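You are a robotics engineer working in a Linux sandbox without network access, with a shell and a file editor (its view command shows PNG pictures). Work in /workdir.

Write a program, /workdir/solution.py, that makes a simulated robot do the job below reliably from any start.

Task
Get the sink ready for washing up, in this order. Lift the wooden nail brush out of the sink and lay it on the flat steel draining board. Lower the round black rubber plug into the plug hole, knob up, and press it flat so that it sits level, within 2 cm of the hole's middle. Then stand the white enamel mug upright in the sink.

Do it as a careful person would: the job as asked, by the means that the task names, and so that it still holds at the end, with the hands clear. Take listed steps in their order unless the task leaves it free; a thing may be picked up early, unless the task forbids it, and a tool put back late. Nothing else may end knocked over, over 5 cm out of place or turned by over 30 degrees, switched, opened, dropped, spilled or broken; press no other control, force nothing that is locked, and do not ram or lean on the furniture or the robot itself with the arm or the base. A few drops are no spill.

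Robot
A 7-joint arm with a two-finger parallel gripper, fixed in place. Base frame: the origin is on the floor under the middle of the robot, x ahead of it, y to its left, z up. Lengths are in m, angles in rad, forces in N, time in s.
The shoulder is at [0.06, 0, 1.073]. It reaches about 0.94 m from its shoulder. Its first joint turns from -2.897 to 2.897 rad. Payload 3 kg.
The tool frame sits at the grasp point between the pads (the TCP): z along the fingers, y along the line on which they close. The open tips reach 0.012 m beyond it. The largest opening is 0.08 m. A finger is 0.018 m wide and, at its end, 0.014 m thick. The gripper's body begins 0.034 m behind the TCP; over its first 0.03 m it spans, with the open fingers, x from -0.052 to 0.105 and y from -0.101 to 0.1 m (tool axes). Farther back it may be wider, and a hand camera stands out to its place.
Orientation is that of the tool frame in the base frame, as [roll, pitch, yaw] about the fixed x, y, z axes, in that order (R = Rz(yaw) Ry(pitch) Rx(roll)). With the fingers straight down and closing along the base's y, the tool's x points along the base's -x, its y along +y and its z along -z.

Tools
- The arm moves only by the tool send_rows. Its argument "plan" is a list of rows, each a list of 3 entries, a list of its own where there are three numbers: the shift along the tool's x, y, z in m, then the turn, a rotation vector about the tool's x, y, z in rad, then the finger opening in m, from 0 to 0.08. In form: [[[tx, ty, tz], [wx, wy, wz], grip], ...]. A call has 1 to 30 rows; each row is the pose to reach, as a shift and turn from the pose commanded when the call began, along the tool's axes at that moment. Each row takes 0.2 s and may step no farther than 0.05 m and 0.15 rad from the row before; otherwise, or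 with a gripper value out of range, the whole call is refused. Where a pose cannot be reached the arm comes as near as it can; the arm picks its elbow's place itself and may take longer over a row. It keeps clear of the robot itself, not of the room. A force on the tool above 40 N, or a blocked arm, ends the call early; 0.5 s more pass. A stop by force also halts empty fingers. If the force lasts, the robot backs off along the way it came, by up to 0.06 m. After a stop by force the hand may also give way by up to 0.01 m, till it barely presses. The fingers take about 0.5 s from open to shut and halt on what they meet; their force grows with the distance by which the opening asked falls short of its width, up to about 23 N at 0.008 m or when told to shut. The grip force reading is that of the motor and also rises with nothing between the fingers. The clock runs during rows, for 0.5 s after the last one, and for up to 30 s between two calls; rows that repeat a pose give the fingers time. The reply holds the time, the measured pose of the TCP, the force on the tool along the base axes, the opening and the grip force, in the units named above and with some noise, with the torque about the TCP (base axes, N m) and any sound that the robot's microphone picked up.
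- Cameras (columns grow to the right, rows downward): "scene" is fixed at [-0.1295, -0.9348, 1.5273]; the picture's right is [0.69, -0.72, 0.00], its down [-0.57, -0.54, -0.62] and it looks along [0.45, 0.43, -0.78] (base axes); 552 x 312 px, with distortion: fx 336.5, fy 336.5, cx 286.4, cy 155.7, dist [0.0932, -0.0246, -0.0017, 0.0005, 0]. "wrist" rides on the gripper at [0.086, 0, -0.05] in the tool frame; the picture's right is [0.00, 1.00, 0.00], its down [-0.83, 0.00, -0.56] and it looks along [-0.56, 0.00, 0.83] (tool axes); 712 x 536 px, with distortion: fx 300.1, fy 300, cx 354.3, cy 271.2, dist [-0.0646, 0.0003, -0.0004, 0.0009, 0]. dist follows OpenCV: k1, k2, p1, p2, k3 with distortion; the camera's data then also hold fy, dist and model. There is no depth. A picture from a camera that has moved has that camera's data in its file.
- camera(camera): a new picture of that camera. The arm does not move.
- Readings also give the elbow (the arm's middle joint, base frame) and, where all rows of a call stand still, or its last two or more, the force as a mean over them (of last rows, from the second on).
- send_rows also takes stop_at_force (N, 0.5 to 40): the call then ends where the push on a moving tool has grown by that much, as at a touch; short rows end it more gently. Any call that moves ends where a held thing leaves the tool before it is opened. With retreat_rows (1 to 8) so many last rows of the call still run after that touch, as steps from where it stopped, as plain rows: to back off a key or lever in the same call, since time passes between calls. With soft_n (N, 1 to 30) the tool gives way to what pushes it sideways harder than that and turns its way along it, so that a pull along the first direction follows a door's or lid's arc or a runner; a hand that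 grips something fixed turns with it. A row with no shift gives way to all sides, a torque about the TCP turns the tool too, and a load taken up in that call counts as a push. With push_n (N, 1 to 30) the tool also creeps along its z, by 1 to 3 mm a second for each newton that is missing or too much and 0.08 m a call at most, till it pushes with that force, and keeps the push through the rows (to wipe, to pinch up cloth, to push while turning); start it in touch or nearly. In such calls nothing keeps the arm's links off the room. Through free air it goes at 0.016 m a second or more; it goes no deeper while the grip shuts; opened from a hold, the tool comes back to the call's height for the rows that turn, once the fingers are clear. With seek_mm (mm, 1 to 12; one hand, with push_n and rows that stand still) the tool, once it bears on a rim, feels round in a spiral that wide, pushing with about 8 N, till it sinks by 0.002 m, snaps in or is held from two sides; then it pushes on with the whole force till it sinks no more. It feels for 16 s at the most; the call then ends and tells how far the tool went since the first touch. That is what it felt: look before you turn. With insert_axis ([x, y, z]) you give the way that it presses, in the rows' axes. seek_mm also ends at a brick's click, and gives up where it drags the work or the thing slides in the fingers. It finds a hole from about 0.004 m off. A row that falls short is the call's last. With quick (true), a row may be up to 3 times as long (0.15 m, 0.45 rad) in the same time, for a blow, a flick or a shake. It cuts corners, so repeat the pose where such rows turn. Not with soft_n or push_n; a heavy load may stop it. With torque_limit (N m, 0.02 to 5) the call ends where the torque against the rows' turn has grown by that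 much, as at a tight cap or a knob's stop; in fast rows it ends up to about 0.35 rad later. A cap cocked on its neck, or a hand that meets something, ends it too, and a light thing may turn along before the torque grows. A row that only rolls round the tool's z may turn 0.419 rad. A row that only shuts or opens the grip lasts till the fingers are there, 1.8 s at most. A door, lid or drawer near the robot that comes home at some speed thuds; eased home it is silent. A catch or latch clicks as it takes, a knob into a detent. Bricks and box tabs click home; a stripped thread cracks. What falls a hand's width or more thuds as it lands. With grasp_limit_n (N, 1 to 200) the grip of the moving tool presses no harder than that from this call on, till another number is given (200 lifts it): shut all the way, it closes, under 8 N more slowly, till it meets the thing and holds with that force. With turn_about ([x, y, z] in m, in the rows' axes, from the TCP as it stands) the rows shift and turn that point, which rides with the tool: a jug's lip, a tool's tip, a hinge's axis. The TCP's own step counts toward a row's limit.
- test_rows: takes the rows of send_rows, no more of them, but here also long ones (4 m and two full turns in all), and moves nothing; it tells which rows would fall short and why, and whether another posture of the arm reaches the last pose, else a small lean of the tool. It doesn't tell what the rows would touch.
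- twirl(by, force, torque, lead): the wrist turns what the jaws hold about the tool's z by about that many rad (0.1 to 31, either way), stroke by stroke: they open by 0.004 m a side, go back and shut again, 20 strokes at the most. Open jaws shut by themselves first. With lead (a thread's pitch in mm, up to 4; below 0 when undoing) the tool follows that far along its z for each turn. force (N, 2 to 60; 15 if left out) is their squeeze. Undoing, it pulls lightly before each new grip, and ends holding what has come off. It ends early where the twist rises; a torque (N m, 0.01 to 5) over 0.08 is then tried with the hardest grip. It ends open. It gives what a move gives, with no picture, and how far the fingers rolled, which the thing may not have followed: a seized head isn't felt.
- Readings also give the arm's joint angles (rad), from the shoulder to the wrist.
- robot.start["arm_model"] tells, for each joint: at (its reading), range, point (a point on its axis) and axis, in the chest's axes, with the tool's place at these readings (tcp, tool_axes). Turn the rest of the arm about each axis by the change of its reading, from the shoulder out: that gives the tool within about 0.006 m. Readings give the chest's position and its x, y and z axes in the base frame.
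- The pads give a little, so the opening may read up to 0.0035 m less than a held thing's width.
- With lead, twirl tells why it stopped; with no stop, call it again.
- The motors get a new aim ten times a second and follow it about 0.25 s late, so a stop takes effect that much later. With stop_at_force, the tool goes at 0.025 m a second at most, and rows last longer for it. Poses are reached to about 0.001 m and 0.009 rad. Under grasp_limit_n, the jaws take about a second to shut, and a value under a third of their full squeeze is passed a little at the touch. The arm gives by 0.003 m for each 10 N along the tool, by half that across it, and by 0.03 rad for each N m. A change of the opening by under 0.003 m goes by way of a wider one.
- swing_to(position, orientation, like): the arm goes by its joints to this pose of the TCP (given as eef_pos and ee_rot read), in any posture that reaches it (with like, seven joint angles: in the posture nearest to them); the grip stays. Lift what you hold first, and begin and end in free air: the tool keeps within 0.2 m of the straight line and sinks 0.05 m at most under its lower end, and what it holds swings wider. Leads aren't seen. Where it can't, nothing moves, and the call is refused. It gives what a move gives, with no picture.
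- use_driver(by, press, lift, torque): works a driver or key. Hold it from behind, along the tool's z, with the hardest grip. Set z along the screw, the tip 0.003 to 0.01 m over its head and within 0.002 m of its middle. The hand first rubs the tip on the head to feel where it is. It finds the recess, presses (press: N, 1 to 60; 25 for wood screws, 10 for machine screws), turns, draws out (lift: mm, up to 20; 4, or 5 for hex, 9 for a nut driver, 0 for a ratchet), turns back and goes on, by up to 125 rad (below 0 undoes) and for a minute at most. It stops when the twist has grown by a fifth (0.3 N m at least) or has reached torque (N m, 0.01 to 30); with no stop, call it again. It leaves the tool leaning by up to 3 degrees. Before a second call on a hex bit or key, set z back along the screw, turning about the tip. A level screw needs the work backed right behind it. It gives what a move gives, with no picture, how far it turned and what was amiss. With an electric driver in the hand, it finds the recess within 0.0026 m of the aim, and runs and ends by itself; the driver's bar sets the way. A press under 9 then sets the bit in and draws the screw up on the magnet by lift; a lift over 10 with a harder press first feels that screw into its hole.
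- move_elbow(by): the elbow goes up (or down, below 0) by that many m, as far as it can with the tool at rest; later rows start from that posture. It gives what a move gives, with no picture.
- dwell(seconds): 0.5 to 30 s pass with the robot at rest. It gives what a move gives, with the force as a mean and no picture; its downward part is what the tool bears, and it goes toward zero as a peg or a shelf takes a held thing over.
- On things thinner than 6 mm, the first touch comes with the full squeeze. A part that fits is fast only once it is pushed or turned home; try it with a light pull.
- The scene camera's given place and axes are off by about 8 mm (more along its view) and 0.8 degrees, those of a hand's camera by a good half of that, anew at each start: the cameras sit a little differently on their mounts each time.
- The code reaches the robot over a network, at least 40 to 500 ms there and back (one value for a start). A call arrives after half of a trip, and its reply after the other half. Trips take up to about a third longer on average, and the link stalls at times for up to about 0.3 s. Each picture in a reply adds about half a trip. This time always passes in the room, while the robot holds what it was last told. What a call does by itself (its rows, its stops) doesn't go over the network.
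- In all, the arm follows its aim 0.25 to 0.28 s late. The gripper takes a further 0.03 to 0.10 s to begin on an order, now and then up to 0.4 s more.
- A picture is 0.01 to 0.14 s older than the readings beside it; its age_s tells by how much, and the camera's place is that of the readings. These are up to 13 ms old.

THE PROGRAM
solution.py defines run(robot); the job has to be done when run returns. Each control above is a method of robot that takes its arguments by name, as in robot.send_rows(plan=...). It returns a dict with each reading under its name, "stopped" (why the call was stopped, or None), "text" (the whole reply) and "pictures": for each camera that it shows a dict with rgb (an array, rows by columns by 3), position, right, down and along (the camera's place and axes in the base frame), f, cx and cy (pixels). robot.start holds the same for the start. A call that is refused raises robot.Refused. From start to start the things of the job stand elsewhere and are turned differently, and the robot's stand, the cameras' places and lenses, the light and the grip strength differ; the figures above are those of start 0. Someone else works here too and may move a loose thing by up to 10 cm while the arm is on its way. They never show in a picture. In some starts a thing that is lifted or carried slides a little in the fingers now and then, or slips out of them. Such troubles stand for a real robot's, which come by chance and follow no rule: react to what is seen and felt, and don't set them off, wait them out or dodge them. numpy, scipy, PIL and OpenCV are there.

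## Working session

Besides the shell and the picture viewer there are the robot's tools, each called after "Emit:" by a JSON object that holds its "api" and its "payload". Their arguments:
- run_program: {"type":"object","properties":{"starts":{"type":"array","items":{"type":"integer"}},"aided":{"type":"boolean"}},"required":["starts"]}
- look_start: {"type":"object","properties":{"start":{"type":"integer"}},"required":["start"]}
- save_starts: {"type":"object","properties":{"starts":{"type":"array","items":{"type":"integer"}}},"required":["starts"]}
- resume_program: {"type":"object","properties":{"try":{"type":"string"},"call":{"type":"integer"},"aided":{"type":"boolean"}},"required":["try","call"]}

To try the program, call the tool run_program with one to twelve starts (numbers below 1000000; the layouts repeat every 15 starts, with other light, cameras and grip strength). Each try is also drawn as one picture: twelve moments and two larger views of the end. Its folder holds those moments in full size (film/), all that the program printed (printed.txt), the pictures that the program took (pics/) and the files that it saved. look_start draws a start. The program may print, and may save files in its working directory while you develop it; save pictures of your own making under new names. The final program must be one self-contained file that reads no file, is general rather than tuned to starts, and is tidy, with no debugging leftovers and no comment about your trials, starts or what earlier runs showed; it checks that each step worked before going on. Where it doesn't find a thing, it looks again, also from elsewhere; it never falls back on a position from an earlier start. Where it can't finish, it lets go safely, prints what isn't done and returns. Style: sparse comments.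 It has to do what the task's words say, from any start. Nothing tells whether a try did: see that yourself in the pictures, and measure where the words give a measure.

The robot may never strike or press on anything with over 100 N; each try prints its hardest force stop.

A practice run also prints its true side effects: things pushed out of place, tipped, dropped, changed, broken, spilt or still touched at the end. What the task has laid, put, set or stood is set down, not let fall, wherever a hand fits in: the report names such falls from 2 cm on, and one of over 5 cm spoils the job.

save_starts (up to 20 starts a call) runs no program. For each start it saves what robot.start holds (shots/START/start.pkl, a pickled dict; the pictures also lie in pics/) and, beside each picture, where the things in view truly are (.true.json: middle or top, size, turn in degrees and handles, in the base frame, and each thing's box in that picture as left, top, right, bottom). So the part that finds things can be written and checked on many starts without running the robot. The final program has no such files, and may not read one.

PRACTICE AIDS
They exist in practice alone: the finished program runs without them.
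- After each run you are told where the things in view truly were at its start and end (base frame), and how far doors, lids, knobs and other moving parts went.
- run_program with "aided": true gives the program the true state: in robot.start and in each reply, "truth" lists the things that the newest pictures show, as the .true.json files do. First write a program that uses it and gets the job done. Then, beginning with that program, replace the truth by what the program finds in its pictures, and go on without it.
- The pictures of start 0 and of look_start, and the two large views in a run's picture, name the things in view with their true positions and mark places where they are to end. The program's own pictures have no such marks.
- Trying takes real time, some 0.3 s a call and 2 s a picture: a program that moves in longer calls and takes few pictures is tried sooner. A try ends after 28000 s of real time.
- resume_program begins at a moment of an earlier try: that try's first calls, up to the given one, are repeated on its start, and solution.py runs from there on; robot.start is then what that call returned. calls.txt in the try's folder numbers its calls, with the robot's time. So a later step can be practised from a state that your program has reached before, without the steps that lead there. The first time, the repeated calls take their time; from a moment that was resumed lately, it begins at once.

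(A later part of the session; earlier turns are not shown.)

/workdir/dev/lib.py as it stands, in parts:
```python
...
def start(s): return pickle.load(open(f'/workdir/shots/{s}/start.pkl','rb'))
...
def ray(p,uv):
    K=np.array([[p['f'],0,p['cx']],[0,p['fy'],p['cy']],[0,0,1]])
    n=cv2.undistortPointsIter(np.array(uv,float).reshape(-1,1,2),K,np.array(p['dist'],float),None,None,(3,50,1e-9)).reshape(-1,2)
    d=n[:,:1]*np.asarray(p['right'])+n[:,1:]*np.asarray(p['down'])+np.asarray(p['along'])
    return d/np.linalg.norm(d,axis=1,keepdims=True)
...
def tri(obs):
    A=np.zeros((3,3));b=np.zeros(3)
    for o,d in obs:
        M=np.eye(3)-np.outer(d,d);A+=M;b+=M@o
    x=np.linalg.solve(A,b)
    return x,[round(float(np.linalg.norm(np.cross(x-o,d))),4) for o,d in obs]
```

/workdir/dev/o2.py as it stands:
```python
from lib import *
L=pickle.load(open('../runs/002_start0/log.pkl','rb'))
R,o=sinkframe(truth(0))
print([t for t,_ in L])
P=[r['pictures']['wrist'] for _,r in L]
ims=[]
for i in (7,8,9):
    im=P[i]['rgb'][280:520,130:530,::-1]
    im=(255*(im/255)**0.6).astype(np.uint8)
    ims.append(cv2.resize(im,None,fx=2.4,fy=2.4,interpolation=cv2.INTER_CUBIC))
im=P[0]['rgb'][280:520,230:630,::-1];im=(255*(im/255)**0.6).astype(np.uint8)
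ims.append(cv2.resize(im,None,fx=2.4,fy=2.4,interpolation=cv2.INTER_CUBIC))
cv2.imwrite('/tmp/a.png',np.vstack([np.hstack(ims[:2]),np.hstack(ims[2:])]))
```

View /tmp/a.png

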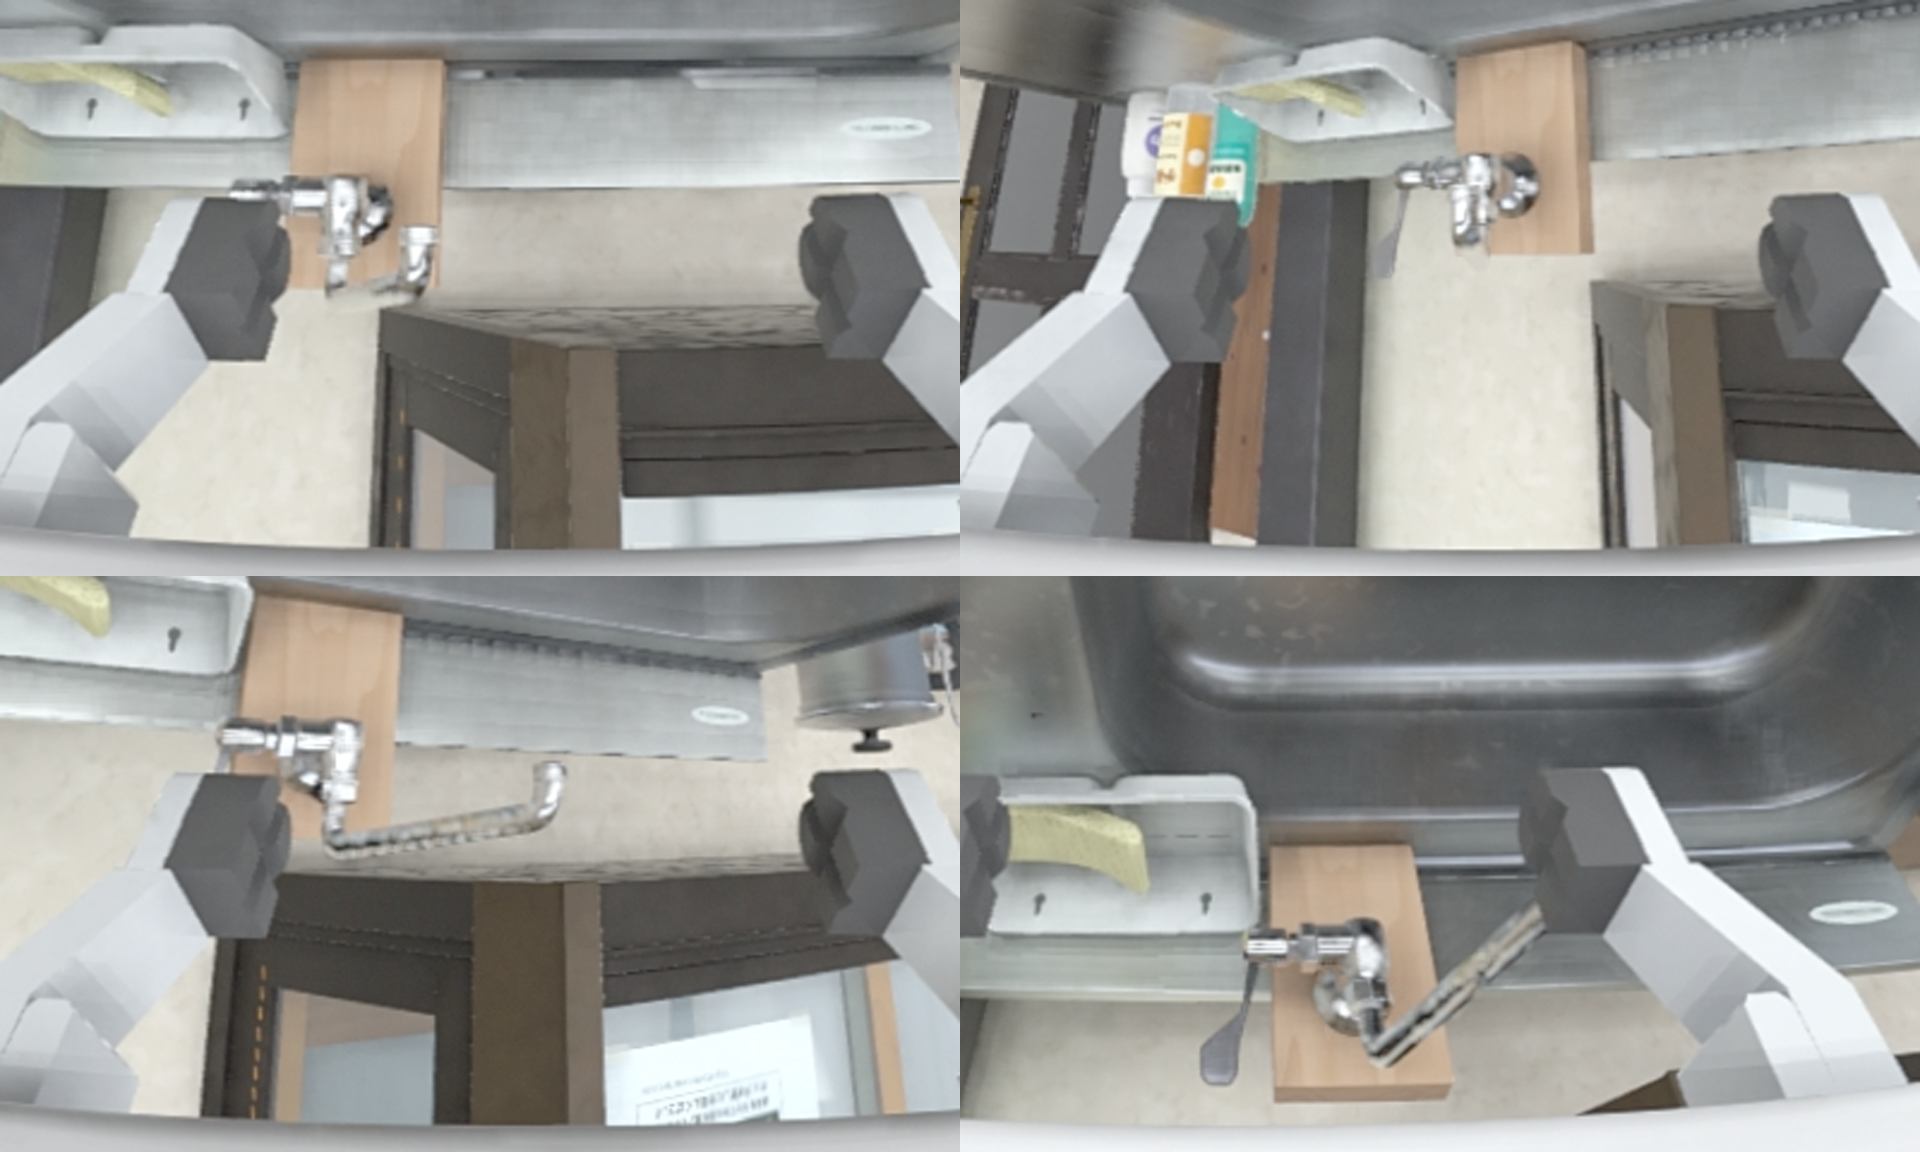

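```bash
cd /workdir/dev; cat >> o2.py <<'E'
def T(Ls):
    obs=[]
    for i,(x,y) in Ls:
        p=P[i];x0=230 if i==0 else 130
        obs.append((R.T@(p['position']-o),R.T@ray(p,[(x0+(x%960)/2.4-0.3,280+(y%576)/2.4-0.3)])[0]))
    x,e=tri(obs);return x.round(3),e
print('tip',T([(7,(420,228)),(9,(551,764)),(8,(1470,190))]))
print('bend',T([(7,(415,290)),(9,(540,820)),(8,(1466,235))]))
print('root',T([(7,(336,292)),(9,(338,850)),(0,(1380,1060))]))
print('win corner',T([(7,(568,348)),(9,(563,883)),(8,(1668,305))]))
print('win corner2',T([(7,(614,350)),(9,(598,883)),(8,(1714,307))]))
print('win wall',T([(7,(381,309)),(8,(1592,282))]))
print('block top r',T([(7,(440,286)),(8,(1580,252)),(0,(1450,1084))]))
print('block bot r',T([(7,(444,60)),(8,(1572,42)),(0,(1412,846)),(9,(402,614))]))
print('block bot l',T([(7,(300,60)),(8,(1456,57)),(0,(1272,846))]))
E
python3 o2.py
```

```text
['mid', 'board', 'mug', 'plug', 'plug', 'plug', 'sink', 'tap', 'tap', 'tap', 'brush', 'brush', 'shut', 'half']
tip (array([0.055, 0.051, 0.928]), [0.0007, 0.0015, 0.0014])
bend (array([0.059, 0.055, 0.954]), [0.0018, 0.0007, 0.002])
root (array([0.13 , 0.191, 0.967]), [0.004, 0.0041, 0.0018])
win corner (array([-0.016,  0.161,  0.992]), [0.0001, 0.0, 0.0001])
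win corner2 (array([-0.043,  0.16 ,  0.992]), [0.0005, 0.0001, 0.0004])
win wall (array([0.159, 0.477, 0.991]), [0.0005, 0.0005])
block top r (array([0.077, 0.256, 0.96 ]), [0.0046, 0.002, 0.003])
block bot r (array([0.077, 0.25 , 0.794]), [0.0019, 0.0011, 0.0027, 0.0011])
block bot l (array([0.189, 0.246, 0.794]), [0.002, 0.001, 0.0018])
```

```bash
cd /workdir; cat > dev/explore2.py <<'E'
import numpy as np, pickle, time
from scipy.spatial.transform import Rotation as Rot
PI=np.pi
def tool_R(h, pitch=0.0):
    R = Rot.from_euler('z', h).as_matrix() @ np.diag([-1.0, 1.0, -1.0])
    return R @ Rot.from_euler('y', pitch).as_matrix()

class Arm:
    def __init__(s, robot, Rs, o):
        s.Rs=Rs; s.o=o
        s.r = robot; s.take(robot.start); s.grip = 0.08; s.log=[('start',robot.start)]
    def take(s, rep):
        s.rep = rep
        s.p = s.Rs.T@(np.array(rep['eef_pos'])-s.o); s.R = s.Rs.T@Rot.from_euler('xyz', rep['ee_rot']).as_matrix()
    def go(s, p=None, R=None, grip=None, step=0.035, hold=2, ease=True, **kw):
        R = s.R if R is None else R
        p = s.p if p is None else p
        if grip is not None: s.grip = grip
        d = s.R.T @ (np.array(p) - s.p); w = Rot.from_matrix(s.R.T @ R).as_rotvec()
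        n = int(max(1, np.ceil((1.4 if ease else 1)*max(np.linalg.norm(d) / step, np.linalg.norm(w) / 0.13))))
        t=np.arange(1,n+1)/n
        if ease: t=t-0.38*np.sin(2*PI*t)/(2*PI)
        rows = [[list(d * k), list(w * k), s.grip] for k in t]
        rows += [rows[-1]] * hold
        s.take(s.r.send_rows(plan=rows[:30], **kw))
        extra=[l for l in s.rep['text'].split('\n') if l.split(':')[0] not in ('time_s','eef_pos','ee_rot','contact_force','moment','opening','grasp_force','joint angles','elbow','chest position','chest axes',"joints allow a turn about the tool's z of")]
        print('%.1f'%s.rep['time_s'], np.round(p, 4), s.p.round(4), s.rep['stopped'], 'F',s.rep['contact_force'],'M',s.rep['moment'],'op',s.rep['opening'],s.rep['grasp_force'],extra)
        if len(rows)>30 and not s.rep['stopped']: return s.go(p,R,None,step,hold,ease,**kw)
        return s.rep
    def touch(s,z,f=3,step=0.002):
        return s.go([s.p[0],s.p[1],z],step=step,ease=False,hold=0,stop_at_force=f)
    def snap(s,tag,cam='wrist'):
        rep = s.r.camera(camera=cam)
        s.log.append((tag,rep))
        for x in rep['truth']:
            if x['name'] in ('nail brush','sink plug','enamel mug'):
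                s.t[x['name']]=x
        print('   snap',tag,[(x['name'][-4:],(s.Rs.T@(np.array(x['centre'])-s.o)).round(3).tolist(),x['yaw'],x['tilt']) for x in rep['truth'] if x['name'] in ('nail brush','sink plug','enamel mug')])
        return rep

def run(robot):
    t = {x['name']: x for x in robot.start['truth']}
    psi = np.radians(t['sink']['yaw']); o = np.array(t['sink']['top']) * [1, 1, 0]
    Rs = Rot.from_euler('z', psi).as_matrix()
    a = Arm(robot,Rs,o); a.t=t
    try: job(a,t,psi)
    finally: pickle.dump(a.log, open('log.pkl', 'wb'))

def job(a,t,psi):
    S = lambda n: a.Rs.T @ (np.array(t[n]['centre']) - a.o)
    V=tool_R(PI/2)
    a.go((0.2, -0.18, 1.08), V); a.snap('mid')
    a.go((0.48, -0.12, 1.0), V); a.snap('board')
    a.go((0.0, -0.13, 0.92), V); a.snap('sink')
    a.go((0.0, -0.06, 0.76), V); a.snap('brush')
    b=S('nail brush'); B=tool_R(PI+np.radians(t['nail brush']['yaw'])-psi)
    a.go((b[0],b[1]-0.02,0.72),B); a.snap('brush')
    b=S('nail brush'); B=tool_R(PI+np.radians(t['nail brush']['yaw'])-psi)
    a.go((b[0],b[1],0.70),B); a.snap('brush')
    a.go((b[0],b[1],0.665),B)
    a.go(grip=0.0); a.snap('brush held')
    a.go((b[0],b[1],0.70),B); a.snap('brush held')
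    a.go((0,-0.04,0.72),B)
    a.go((0.0,-0.06,0.74),V)
    a.go((0.2,-0.08,0.87),V); a.snap('brush held')
    m=S('enamel mug'); pl=S('sink plug')
    best=max(((min(np.hypot(u-m[0],v-m[1])-0.05,np.hypot(u-pl[0],v-pl[1])),u,v) for u in np.arange(0.39,0.61,0.02) for v in np.arange(-0.17,0.06,0.02)))
    a.go((0.25,-0.08,0.93),V)
    a.go((best[1],best[2],0.93),V)
    a.go((best[1],best[2],0.835),V)
    a.touch(0.80); a.go(grip=0.065); a.go(a.p+[0,0,0.11]); a.snap('brush laid')
    pl=S('sink plug'); m=S('enamel mug')
    h=np.arctan2(*(pl-m)[1::-1])%PI
    if h<0.3: h+=PI
    if np.hypot(*(pl-m)[:2])>0.17: h=PI/2
    P=tool_R(h)
    if abs((h-np.arctan2(*(pl-m)[1::-1])+PI)%(2*PI)-PI)<0.1 and np.hypot(*(pl-m)[:2])<0.17: print('camera over mug')
    a.go((pl[0],pl[1],0.93),P,grip=0.08); a.snap('plug'); pl=S('sink plug')
    a.go((pl[0],pl[1],0.85),P); a.snap('plug'); pl=S('sink plug')
    a.go((pl[0],pl[1],0.83),P,grip=0.032)
    a.touch(0.80,2,0.0015); a.go(a.p+[0,0,0.002])
    a.go(grip=0.0); a.snap('plug held')
    a.go(a.p+[0,0,0.04]); a.snap('plug held')
    a.go((a.p[0],a.p[1],0.91))
    a.go((0.2,-0.08,0.91),V)
    a.go((0.1,-0.06,0.72),V); a.snap('hole')
    a.go((0,-0.03,0.71),V); a.snap('hole')
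    a.go((0,-0.012,0.67),V); a.snap('hole')
    a.touch(0.63,3,0.0015); a.snap('plug in')
    a.go(hold=8,push_n=10)
    a.go(grip=0.028); a.go(a.p+[0,0,0.005])
    a.touch(0.62,8,0.001)
    a.go(a.p+[0,0,0.04]); a.go(grip=0.08); a.snap('plug done')
    a.go((0,-0.06,0.74),V); a.snap('plug done')
    a.go((0.2,-0.08,0.93),V)
    m=S('enamel mug')
    a.go((m[0],m[1]-0.02,0.97),V); a.snap('mug'); m=S('enamel mug')
    hd=np.radians(t['enamel mug']['yaw'])-psi
    side=-1 if np.cos(hd)>0 else 1
    a.go((m[0]+side*0.04,m[1],0.91),V); a.snap('mug'); m=S('enamel mug')
    a.go((m[0]+side*0.04,m[1],0.90),V,grip=0.035)
    a.go((m[0]+side*0.04,m[1],0.857),V)
    a.go(grip=0.0); a.snap('mug held')
    a.go(a.p+[0,0,0.055]); a.snap('mug held')
    a.go((0.14+side*0.04,-0.06,0.912)); a.snap('mug held')
    a.go((0.13+side*0.04,-0.06,0.725)); a.snap('mug held')
    a.touch(0.68,3); a.go(grip=0.03); a.snap('mug set'); a.go(a.p+[0,0,0.06]); a.go(grip=0.08); a.snap('mug set')
    a.go((0.1,-0.12,0.95)); a.snap('end'); a.snap('end','scene')
E
cp dev/explore2.py solution.py
```

```text
(no output)
```

Emit:
{"api": "run_program", "payload": {"starts": [0], "aided": true}}

```text
start 0: the program ran to its end; ended at 121 s after 82 calls; force stops 0; side effects: none; picture: runs/003_start0/film.png
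truly, at the start (base frame, m): nail brush middle [0.585, -0.379, 0.657], turned -135.0 degrees; draining board top [0.191, -0.693, 0.794], turned -135.0 degrees; sink plug middle [0.177, -0.594, 0.808], turned -135.0 degrees; plug hole top [0.577, -0.371, 0.632], turned -135.0 degrees; enamel mug middle [0.09, -0.709, 0.834], turned -62.0 degrees; sink top [0.585, -0.379, 0.64], turned -135.0 degrees
truly, at the end (base frame, m): nail brush middle [0.344, -0.69, 0.811], turned 135.0 degrees; draining board top [0.191, -0.693, 0.794], turned -135.0 degrees; sink plug middle [0.578, -0.371, 0.646], turned 127.0 degrees; plug hole top [0.577, -0.371, 0.632], turned -135.0 degrees; enamel mug middle [0.463, -0.437, 0.68], turned -41.0 degrees; sink top [0.585, -0.379, 0.64], turned -135.0 degrees; tap spout middle [0.603, -0.532, 0.961], turned to 0.0 degrees (shut 0.0, open 40.0); tap lever middle [0.578, -0.664, 0.928], turned to -0.0 degrees (shut 0.0, open 80.0); sponge tray middle [0.518, -0.756, 0.825], turned -133.0 degrees; yellow sponge middle [0.49, -0.775, 0.817]
truly, parts that move: tap spout turns from 0 (shut) to 40 (open) degrees: 0 at the start, 0 to 0 on the way, 0 at the end; tap lever turns from 0 (shut) to 80 (open) degrees: -0 at the start, -0 to -0 on the way, -0 at the end; sink drawer slides from 0 (shut) to 330 (open) mm: 0 at the start, 0 to 0 on the way, 0 at the end; hand gel pump slides from 0 (shut) to 12 (open) mm: -0 at the start, -0 to -0 on the way, -0 at the end; foam soap pump slides from 0 (shut) to 14 (open) mm: -0 at the start, -0 to -0 on the way, -0 at the end
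 -0.116   0.9131] [ 0.5424 -0.1159  0.9109] None F [-0.1, -0.6, -2.0] M [0.05, 0.0, 0.01] op 0.0036 22.8 ['mean force: [0.41, 0.04, -1.27]']
   snap mug held [('rush', [0.39, 0.049, 0.811], 135.0, 0), ('plug', [-0.001, -0.011, 0.646], 127.0, 0), (' mug', [0.581, -0.101, 0.887], -42.0, 0)]
107.7 [ 0.1   -0.06   0.912] [ 0.0995 -0.0614  0.9129] None F [0.3, 0.4, -1.2] M [0.04, -0.03, 0.02] op 0.0036 22.6 ['mean force: [0.31, -0.05, -1.27]']
   snap mug held [('rush', [0.39, 0.049, 0.811], 135.0, 0), ('plug', [-0.001, -0.011, 0.646], 127.0, 0), (' mug', [0.137, -0.047, 0.889], -41.0, 0)]
110.3 [ 0.09  -0.06   0.725] [ 0.0901 -0.0604  0.7232] None F [0.7, -1.0, -2.7] M [0.02, -0.02, -0.02] op 0.0036 23.1 ['mean force: [0.36, 0.03, -1.42]']
   snap mug held [('rush', [0.39, 0.049, 0.811], 135.0, 0), ('plug', [-0.001, -0.011, 0.646], 127.0, 0), (' mug', [0.127, -0.045, 0.699], -41.0, 0)]
113.3 [ 0.0901 -0.0604  0.68  ] [ 0.0901 -0.0602  0.7043] stopped in row 12: the force on the tool changed by as much as was asked; the commanded pose now lies on the row's line, as far along as the tool got F [0.2, 0.3, -1.3] M [0.03, -0.02, 0.03] op 0.0036 22.9 ["stopped in row 12: the force on the tool changed by as much as was asked; the commanded pose now lies on the row's line, as far along as the tool got"]
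114.7 [ 0.0901 -0.0602  0.7043] [ 0.0901 -0.0601  0.7043] None F [-0.1, -0.5, 0.1] M [-0.02, -0.03, 0.01] op 0.0297 0.0 ['mean force: [0.0, 0.14, -0.07]']
   snap mug set [('rush', [0.39, 0.049, 0.811], 135.0, 0), ('plug', [-0.001, -0.011, 0.646], 127.0, 0), (' mug', [0.127, -0.045, 0.68], -41.0, 0)]
116.4 [ 0.0901 -0.0601  0.7643] [ 0.09   -0.0607  0.7641] None F [0.9, 0.4, 0.1] M [0.0, -0.03, -0.03] op 0.0297 0.1 ['mean force: [-0.02, -0.34, 0.28]']
117.9 [ 0.09   -0.0607  0.7641] [ 0.0899 -0.0608  0.7643] None F [0.2, 0.5, 0.3] M [0.01, 0.02, -0.02] op 0.08 0.0 ['mean force: [-0.04, 0.14, 0.04]']
   snap mug set [('rush', [0.39, 0.049, 0.811], 135.0, 0), ('plug', [-0.001, -0.011, 0.646], 127.0, 0), (' mug', [0.127, -0.045, 0.68], -41.0, 0)]
120.6 [ 0.1  -0.12  0.95] [ 0.0995 -0.1191  0.9486] None F [-0.1, -1.0, 0.6] M [-0.04, 0.01, 0.03] op 0.08 0.1 ['mean force: [-0.03, 0.48, 0.16]']
   snap end [('rush', [0.39, 0.049, 0.811], 135.0, 0), ('plug', [-0.001, -0.011, 0.646], 127.0, 0), (' mug', [0.127, -0.045, 0.68], -41.0, 0)]
   snap end [('rush', [0.39, 0.049, 0.811], 135.0, 0), ('plug', [-0.001, -0.011, 0.646], 127.0, 0), (' mug', [0.127, -0.045, 0.68], -41.0, 0)]
```

```bash
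cd /workdir; sed -e "s/stopped in row \([0-9]*\): the force on the tool changed by as much as was asked; the commanded pose now lies on the row's line, as far along as the tool got/TOUCH\1/g" runs/003_start0/printed.txt | cut -c1-230
```

```text
3.4 [ 0.2  -0.18  1.08] [ 0.1994 -0.1803  1.0783] None F [-0.2, -0.9, 0.6] M [-0.01, -0.02, 0.02] op 0.0801 0.1 ['mean force: [0.35, 0.5, -0.12]']
   snap mid [('rush', [0.0, 0.0, 0.657], -135.0, 0), ('plug', [0.441, -0.136, 0.808], -135.0, 0), (' mug', [0.583, -0.117, 0.834], -62.0, 0)]
6.8 [ 0.48 -0.12  1.  ] [ 0.4791 -0.1215  1.0005] None F [0.0, 0.2, 0.4] M [0.02, 0.0, -0.02] op 0.0801 0.0 ['mean force: [-0.06, -0.38, -0.51]']
   snap board [('rush', [0.0, 0.0, 0.657], -135.0, 0), ('plug', [0.441, -0.136, 0.808], -135.0, 0), (' mug', [0.583, -0.117, 0.834], -62.0, 0)]
11.9 [ 0.   -0.13  0.92] [ 0.0018 -0.1269  0.9232] None F [0.5, 0.5, -0.5] M [0.01, -0.03, -0.01] op 0.0801 0.1 ['mean force: [0.59, 0.23, 0.0]']
   snap sink [('rush', [0.0, 0.0, 0.657], -135.0, 0), ('plug', [0.441, -0.136, 0.808], -135.0, 0), (' mug', [0.583, -0.117, 0.834], -62.0, 0)]
14.5 [ 0.   -0.06  0.76] [ 2.000e-04 -6.140e-02  7.586e-01] None F [-0.2, -0.5, -0.5] M [0.04, 0.01, -0.03] op 0.0801 0.0 ['mean force: [-0.15, -0.24, -0.33]']
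   snap brush [('rush', [0.0, 0.0, 0.657], -135.0, 0), ('plug', [0.441, -0.136, 0.808], -135.0, 0), (' mug', [0.583, -0.117, 0.834], -62.0, 0)]
19.0 [ 0.   -0.02  0.72] [-0.0011 -0.0199  0.72  ] None F [0.6, -0.8, -0.1] M [0.03, -0.01, 0.02] op 0.0801 0.1 ['mean force: [0.12, -0.15, -0.02]']
   snap brush [('rush', [0.0, 0.0, 0.657], -135.0, 0), ('plug', [0.441, -0.136, 0.808], -135.0, 0), (' mug', [0.583, -0.117, 0.834], -62.0, 0)]
20.4 [0.  0.  0.7] [-1.000e-04 -4.000e-04  7.003e-01] None F [-0.3, 0.0, 0.1] M [0.02, 0.02, -0.03] op 0.0801 0.0 ['mean force: [0.34, -0.39, -0.19]']
   snap brush [('rush', [0.0, 0.0, 0.657], -135.0, 0), ('plug', [0.441, -0.136, 0.808], -135.0, 0), (' mug', [0.583, -0.117, 0.834], -62.0, 0)]
21.9 [0.    0.    0.665] [-9.000e-04  4.000e-04  6.648e-01] None F [0.3, -0.7, 0.1] M [0.02, 0.02, 0.04] op 0.0801 0.0 ['mean force: [0.39, -0.03, -0.41]']
23.5 [-9.000e-04  4.000e-04  6.648e-01] [-1.100e-03  4.000e-04  6.649e-01] None F [-0.3, -0.3, 0.5] M [-0.02, 0.01, 0.01] op 0.0356 23.1 ['mean force: [0.12, 0.06, -0.16]']
   snap brush held [('rush', [0.0, 0.0, 0.657], -135.0, 0), ('plug', [0.441, -0.136, 0.808], -135.0, 0), (' mug', [0.583, -0.117, 0.834], -62.0, 0)]
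24.9 [0.  0.  0.7] [-4.000e-04 -6.000e-04  7.014e-01] None F [-0.2, 1.0, 0.4] M [0.01, -0.01, 0.02] op 0.0356 22.2 ['mean force: [0.24, 0.07, -0.56]']
   snap brush held [('rush', [-0.0, -0.001, 0.694], -135.0, 1), ('plug', [0.441, -0.136, 0.808], -135.0, 0), (' mug', [0.583, -0.117, 0.834], -62.0, 0)]
26.4 [ 0.   -0.04  0.72] [ 3.000e-04 -3.960e-02  7.176e-01] None F [0.6, -0.3, -0.9] M [0.0, -0.03, -0.01] op 0.0356 23.2 ['mean force: [-0.44, 0.58, -0.39]']
30.9 [ 0.   -0.06  0.74] [ 0.0015 -0.0592  0.7403] None F [-0.2, -0.3, -0.7] M [0.0, 0.0, 0.0] op 0.0356 23.0 ['mean force: [-0.15, 0.16, -0.59]']
33.8 [ 0.2  -0.08  0.87] [ 0.2005 -0.0803  0.8697] None F [0.8, 0.4, -0.4] M [0.01, 0.0, -0.02] op 0.0356 23.1 ['mean force: [0.22, -0.11, -0.03]']
   snap brush held [('rush', [0.201, -0.081, 0.862], 135.0, 0), ('plug', [0.441, -0.136, 0.808], -135.0, 0), (' mug', [0.583, -0.117, 0.834], -62.0, 0)]
35.7 [ 0.25 -0.08  0.93] [ 0.2507 -0.0785  0.9305] None F [-0.8, 0.4, 0.4] M [0.0, 0.02, 0.01] op 0.0356 23.1 ['mean force: [-0.07, -0.06, -0.79]']
38.3 [0.39 0.05 0.93] [0.3881 0.049  0.9307] None F [0.3, -0.4, -0.5] M [0.0, 0.02, 0.0] op 0.0356 23.3 ['mean force: [-0.07, -0.48, -0.18]']
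40.0 [0.39  0.05  0.835] [0.3922 0.0496 0.8338] None F [0.0, 0.2, 0.2] M [0.04, -0.02, 0.01] op 0.0356 23.2 ['mean force: [0.03, -0.2, -0.79]']
42.5 [0.3922 0.0496 0.8   ] [0.3907 0.0506 0.819 ] TOUCH10 F [-0.8, 0.4, 0.4] M [0.0, 0.02, -0.06] op 0.0356 22.9 ["TOUCH10"]
43.9 [0.3907 0.0506 0.819 ] [0.3907 0.0506 0.819 ] None F [0.4, 0.7, 0.4] M [0.01, -0.03, -0.01] op 0.0646 0.1 ['mean force: [0.17, 0.01, -0.25]']
45.9 [0.3907 0.0506 0.929 ] [0.3898 0.0516 0.9286] None F [-0.4, 0.3, 0.0] M [0.0, -0.01, -0.02] op 0.0646 0.1 ['mean force: [-0.07, -0.02, 0.08]']
   snap brush laid [('rush', [0.39, 0.049, 0.811], 135.0, 0), ('plug', [0.441, -0.136, 0.808], -135.0, 0), (' mug', [0.583, -0.117, 0.834], -62.0, 0)]
camera over mug
50.7 [ 0.4405 -0.1365  0.93  ] [ 0.4417 -0.1373  0.9304] None F [-0.1, 0.5, -0.6] M [0.02, 0.02, 0.02] op 0.0799 0.0 ['mean force: [0.17, -0.09, 0.21]']
   snap plug [('rush', [0.39, 0.049, 0.811], 135.0, 0), ('plug', [0.441, -0.136, 0.808], -135.0, 0), (' mug', [0.583, -0.117, 0.834], -62.0, 0)]
52.6 [ 0.4405 -0.1365  0.85  ] [ 0.4406 -0.1361  0.8499] None F [0.8, 0.1, -0.1] M [0.02, 0.01, -0.01] op 0.0799 0.1 ['mean force: [-0.06, -0.25, -0.22]']
   snap plug [('rush', [0.39, 0.049, 0.811], 135.0, 0), ('plug', [0.441, -0.136, 0.808], -135.0, 0), (' mug', [0.583, -0.117, 0.834], -62.0, 0)]
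53.9 [ 0.4405 -0.1365  0.83  ] [ 0.4406 -0.1363  0.83  ] None F [0.5, 0.6, 0.0] M [0.0, -0.03, 0.02] op 0.0314 0.1 ['mean force: [-0.02, 0.23, 0.08]']
55.6 [ 0.4406 -0.1363  0.8   ] [ 0.4407 -0.1369  0.8244] TOUCH6 F [0.4, -0.1, 0.5] M [0.0, 0.0, 0.01] op 0.0314 0.1 ["TOUCH6"]
56.8 [ 0.4407 -0.1369  0.8264] [ 0.4408 -0.1369  0.8256] None F [-0.3, -1.2, -0.4] M [0.0, -0.01, -0.02] op 0.0314 0.0 ['mean force: [-0.08, 0.33, 0.06]']
58.2 [ 0.4408 -0.1369  0.8256] [ 0.4408 -0.1369  0.8258] None F [0.0, -0.1, 0.3] M [0.01, 0.01, 0.0] op 0.0189 23.4 ['mean force: [0.31, 0.23, 0.04]']
   snap plug held [('rush', [0.39, 0.049, 0.811], 135.0, 0), ('plug', [0.441, -0.136, 0.808], -135.0, 0), (' mug', [0.583, -0.117, 0.834], -62.0, 0)]
59.6 [ 0.4408 -0.1369  0.8658] [ 0.4395 -0.1372  0.865 ] None F [-0.4, 0.5, -0.4] M [-0.03, 0.02, -0.02] op 0.0189 23.2 ['mean force: [-0.08, 0.32, -0.13]']
   snap plug held [('rush', [0.39, 0.049, 0.811], 135.0, 0), ('plug', [0.44, -0.137, 0.847], -135.0, 0), (' mug', [0.583, -0.117, 0.834], -62.0, 0)]
61.1 [ 0.4395 -0.1372  0.91  ] [ 0.4409 -0.1372  0.9117] None F [0.1, 0.1, 0.9] M [0.03, 0.0, 0.0] op 0.0189 22.9 ['mean force: [0.12, 0.2, 0.0]']
65.9 [ 0.2  -0.08  0.91] [ 0.1988 -0.0805  0.9105] None F [0.1, -0.1, -0.5] M [-0.01, -0.03, -0.04] op 0.0189 22.8 ['mean force: [0.12, 0.07, -0.5]']
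68.6 [ 0.1  -0.06  0.72] [ 0.1011 -0.0598  0.7209] None F [-0.5, 0.9, -0.4] M [0.0, 0.0, 0.0] op 0.0189 23.0 ['mean force: [0.0, -0.24, -0.61]']
   snap hole [('rush', [0.39, 0.049, 0.811], 135.0, 0), ('plug', [0.101, -0.06, 0.703], 127.0, 0), (' mug', [0.583, -0.117, 0.834], -62.0, 0)]
70.7 [ 0.   -0.03  0.71] [ 5.000e-04 -3.050e-02  7.089e-01] None F [0.6, -0.3, -0.9] M [0.02, 0.02, 0.02] op 0.0189 22.5 ['mean force: [0.26, 0.18, -0.32]']
   snap hole [('rush', [0.39, 0.049, 0.811], 135.0, 0), ('plug', [0.001, -0.03, 0.691], 128.0, 0), (' mug', [0.583, -0.117, 0.834], -62.0, 0)]
72.1 [ 0.    -0.012  0.67 ] [-2.000e-04 -1.120e-02  6.695e-01] None F [0.5, -0.2, -0.5] M [-0.01, 0.01, 0.04] op 0.0189 23.4 ['mean force: [0.19, -0.58, -0.81]']
   snap hole [('rush', [0.39, 0.049, 0.811], 135.0, 0), ('plug', [-0.0, -0.011, 0.651], 128.0, 0), (' mug', [0.583, -0.117, 0.834], -62.0, 0)]
74.0 [-2.00e-04 -1.12e-02  6.30e-01] [-0.001  -0.012   0.6639] TOUCH6 F [0.4, -1.1, 0.3] M [-0.02, -0.02, -0.01] op 0.0189 23.4 ["TOUCH6"]
   snap plug in [('rush', [0.39, 0.049, 0.811], 135.0, 0), ('plug', [-0.001, -0.012, 0.646], 128.0, 0), (' mug', [0.583, -0.117, 0.834], -62.0, 0)]
76.5 [-0.001  -0.012   0.6639] [-0.001  -0.0113  0.6636] None F [-1.0, 1.1, 8.0] M [0.02, -0.03, 0.02] op 0.0189 23.5 ['mean force: [-2.65, 2.13, 8.86]']
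78.2 [-0.001  -0.0113  0.6636] [-6.000e-04 -1.130e-02  6.638e-01] None F [0.8, 0.0, 0.8] M [0.01, 0.01, 0.01] op 0.0283 0.1 ['mean force: [-0.33, 0.08, 0.09]']
79.4 [-6.000e-04 -1.130e-02  6.688e-01] [-0.0015 -0.0114  0.6647] None F [-0.3, 0.8, -1.0] M [-0.04, -0.01, 0.0] op 0.0283 0.2 ['mean force: [0.07, -0.1, -0.03]']
83.3 [-0.0015 -0.0114  0.62  ] [-0.0014 -0.0124  0.6528] TOUCH17 F [-0.4, 0.6, 1.3] M [-0.02, 0.03, 0.02] op 0.0283 0.1 ["TOUCH17"]
84.6 [-0.0014 -0.0124  0.6928] [-0.0021 -0.012   0.6929] None F [0.0, -0.5, -0.2] M [0.01, -0.01, -0.01] op 0.0283 0.1 ['mean force: [0.05, 0.23, 0.49]']
86.2 [-0.0021 -0.012   0.6929] [-0.0021 -0.012   0.6929] None F [0.0, -0.4, 0.5] M [-0.02, -0.01, 0.03] op 0.0801 0.1 ['mean force: [-0.1, 0.26, 0.33]']
   snap plug done [('rush', [0.39, 0.049, 0.811], 135.0, 0), ('plug', [-0.001, -0.011, 0.646], 127.0, 0), (' mug', [0.583, -0.117, 0.834], -62.0, 0)]
87.9 [ 0.   -0.06  0.74] [ 0.0009 -0.0602  0.7407] None F [-0.1, -0.9, -0.2] M [-0.01, 0.01, 0.01] op 0.0801 0.0 ['mean force: [-0.29, -0.06, 0.3]']
   snap plug done [('rush', [0.39, 0.049, 0.811], 135.0, 0), ('plug', [-0.001, -0.011, 0.646], 127.0, 0), (' mug', [0.583, -0.117, 0.834], -62.0, 0)]
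91.3 [ 0.2  -0.08  0.93] [ 0.1998 -0.081   0.9284] None F [0.1, -0.1, -0.8] M [-0.01, 0.02, 0.03] op 0.0801 0.0 ['mean force: [-0.35, 0.17, 0.53]']
95.5 [ 0.5834 -0.1367  0.97  ] [ 0.5854 -0.1365  0.9691] None F [-0.2, 0.1, 0.1] M [0.0, 0.0, -0.01] op 0.0801 0.1 ['mean force: [-0.1, -0.28, -0.3]']
   snap mug [('rush', [0.39, 0.049, 0.811], 135.0, 0), ('plug', [-0.001, -0.011, 0.646], 127.0, 0), (' mug', [0.583, -0.117, 0.834], -62.0, 0)]
97.3 [ 0.5434 -0.1167  0.91  ] [ 0.5426 -0.1171  0.9112] None F [-1.6, -0.4, -0.4] M [-0.02, -0.01, -0.01] op 0.0801 0.1 ['mean force: [0.19, -0.13, -0.4]']
   snap mug [('rush', [0.39, 0.049, 0.811], 135.0, 0), ('plug', [-0.001, -0.011, 0.646], 127.0, 0), (' mug', [0.583, -0.117, 0.834], -62.0, 0)]
98.6 [ 0.5434 -0.1167  0.9   ] [ 0.5437 -0.1165  0.8998] None F [0.3, -0.3, -0.5] M [0.0, -0.02, -0.03] op 0.0351 0.1 ['mean force: [0.05, -0.06, -0.21]']
100.0 [ 0.5434 -0.1167  0.857 ] [ 0.5423 -0.116   0.858 ] None F [-0.7, -0.7, -0.1] M [0.0, 0.0, 0.02] op 0.0351 0.1 ['mean force: [0.19, -0.42, -0.58]']
101.3 [ 0.5423 -0.116   0.858 ] [ 0.5421 -0.116   0.8581] None F [0.0, 0.0, 0.9] M [-0.04, 0.01, 0.0] op 0.0036 23.3 ['mean force: [-0.1, 0.4, 0.66]']
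   snap mug held [('rush', [0.39, 0.049, 0.811], 135.0, 0), ('plug', [-0.001, -0.011, 0.646], 127.0, 0), (' mug', [0.579, -0.101, 0.834], -42.0, 0)]
103.0 [ 0.5421 -0.116   0.9131] [ 0.5424 -0.1159  0.9109] None F [-0.1, -0.6, -2.0] M [0.05, 0.0, 0.01] op 0.0036 22.8 ['mean force: [0.41, 0.04, -1.27]']
   snap mug held [('rush', [0.39, 0.049, 0.811], 135.0, 0), ('plug', [-0.001, -0.011, 0.646], 127.0, 0), (' mug', [0.581, -0.101, 0.887], -42.0, 0)]
107.7 [ 0.1   -0.06   0.912] [ 0.0995 -0.0614  0.9129] None F [0.3, 0.4, -1.2] M [0.04, -0.03, 0.02] op 0.0036 22.6 ['mean force: [0.31, -0.05, -1.27]']
   snap mug held [('rush', [0.39, 0.049, 0.811], 135.0, 0), ('plug', [-0.001, -0.011, 0.646], 127.0, 0), (' mug', [0.137, -0.047, 0.889], -41.0, 0)]
110.3 [ 0.09  -0.06   0.725] [ 0.0901 -0.0604  0.7232] None F [0.7, -1.0, -2.7] M [0.02, -0.02, -0.02] op 0.0036 23.1 ['mean force: [0.36, 0.03, -1.42]']
   snap mug held [('rush', [0.39, 0.049, 0.811], 135.0, 0), ('plug', [-0.001, -0.011, 0.646], 127.0, 0), (' mug', [0.127, -0.045, 0.699], -41.0, 0)]
113.3 [ 0.0901 -0.0604  0.68  ] [ 0.0901 -0.0602  0.7043] TOUCH12 F [0.2, 0.3, -1.3] M [0.03, -0.02, 0.03] op 0.0036 22.9 ["TOUCH12"]
114.7 [ 0.0901 -0.0602  0.7043] [ 0.0901 -0.0601  0.7043] None F [-0.1, -0.5, 0.1] M [-0.02, -0.03, 0.01] op 0.0297 0.0 ['mean force: [0.0, 0.14, -0.07]']
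   snap mug set [('rush', [0.39, 0.049, 0.811], 135.0, 0), ('plug', [-0.001, -0.011, 0.646], 127.0, 0), (' mug', [0.127, -0.045, 0.68], -41.0, 0)]
116.4 [ 0.0901 -0.0601  0.7643] [ 0.09   -0.0607  0.7641] None F [0.9, 0.4, 0.1] M [0.0, -0.03, -0.03] op 0.0297 0.1 ['mean force: [-0.02, -0.34, 0.28]']
117.9 [ 0.09   -0.0607  0.7641] [ 0.0899 -0.0608  0.7643] None F [0.2, 0.5, 0.3] M [0.01, 0.02, -0.02] op 0.08 0.0 ['mean force: [-0.04, 0.14, 0.04]']
   snap mug set [('rush', [0.39, 0.049, 0.811], 135.0, 0), ('plug', [-0.001, -0.011, 0.646], 127.0, 0), (' mug', [0.127, -0.045, 0.68], -41.0, 0)]
120.6 [ 0.1  -0.12  0.95] [ 0.0995 -0.1191  0.9486] None F [-0.1, -1.0, 0.6] M [-0.04, 0.01, 0.03] op 0.08 0.1 ['mean force: [-0.03, 0.48, 0.16]']
   snap end [('rush', [0.39, 0.049, 0.811], 135.0, 0), ('plug', [-0.001, -0.011, 0.646], 127.0, 0), (' mug', [0.127, -0.045, 0.68], -41.0, 0)]
   snap end [('rush', [0.39, 0.049, 0.811], 135.0, 0), ('plug', [-0.001, -0.011, 0.646], 127.0, 0), (' mug', [0.127, -0.045, 0.68], -41.0, 0)]
```

View /workdir/runs/003_start0/film.png

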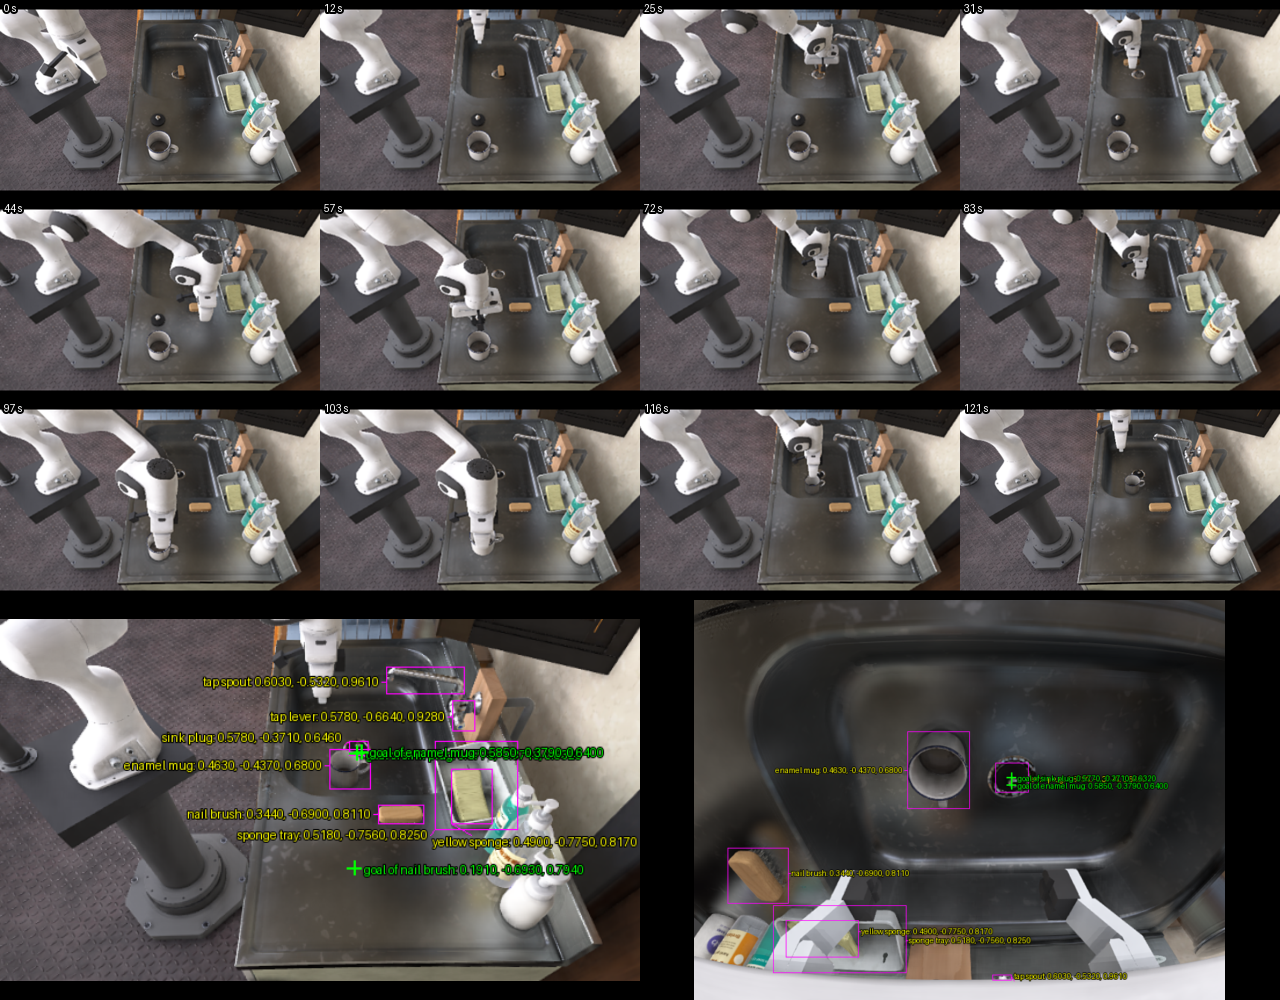

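```bash
cd /workdir; cat > dev/showlog.py <<'E'
import sys,pickle,cv2,numpy as np
L=pickle.load(open(sys.argv[1]+'/log.pkl','rb'))
if len(sys.argv)==2:
    print([(i,t) for i,(t,_) in enumerate(L)]);sys.exit()
out=sys.argv[2];cols=int(sys.argv[3]);sc=float(sys.argv[4])
ims=[]
for i in map(int,sys.argv[5:]):
    t,r=L[i];p=list(r['pictures'].values())[-1]
    im=cv2.resize(p['rgb'][:,:,::-1],(int(712*sc),int(536*sc)),interpolation=cv2.INTER_AREA if sc<1 else cv2.INTER_CUBIC)
    cv2.putText(im,f'{i} {t}',(5,18),0,0.55,(0,255,255),1);ims.append(im)
while len(ims)%cols: ims.append(np.zeros_like(ims[0]))
cv2.imwrite(out,np.vstack([np.hstack(ims[i:i+cols]) for i in range(0,len(ims),cols)]))
E
python3 dev/showlog.py runs/003_start0; python3 dev/showlog.py runs/003_start0 /tmp/a.png 4 0.66 5 6 7 9 13 14 15 16 17 18 19 20 21 22 24 26
```

```text
[(0, 'start'), (1, 'mid'), (2, 'board'), (3, 'sink'), (4, 'brush'), (5, 'brush'), (6, 'brush'), (7, 'brush held'), (8, 'brush held'), (9, 'brush held'), (10, 'brush laid'), (11, 'plug'), (12, 'plug'), (13, 'plug held'), (14, 'plug held'), (15, 'hole'), (16, 'hole'), (17, 'hole'), (18, 'plug in'), (19, 'plug done'), (20, 'plug done'), (21, 'mug'), (22, 'mug'), (23, 'mug held'), (24, 'mug held'), (25, 'mug held'), (26, 'mug held'), (27, 'mug set'), (28, 'mug set'), (29, 'end'), (30, 'end')]
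```

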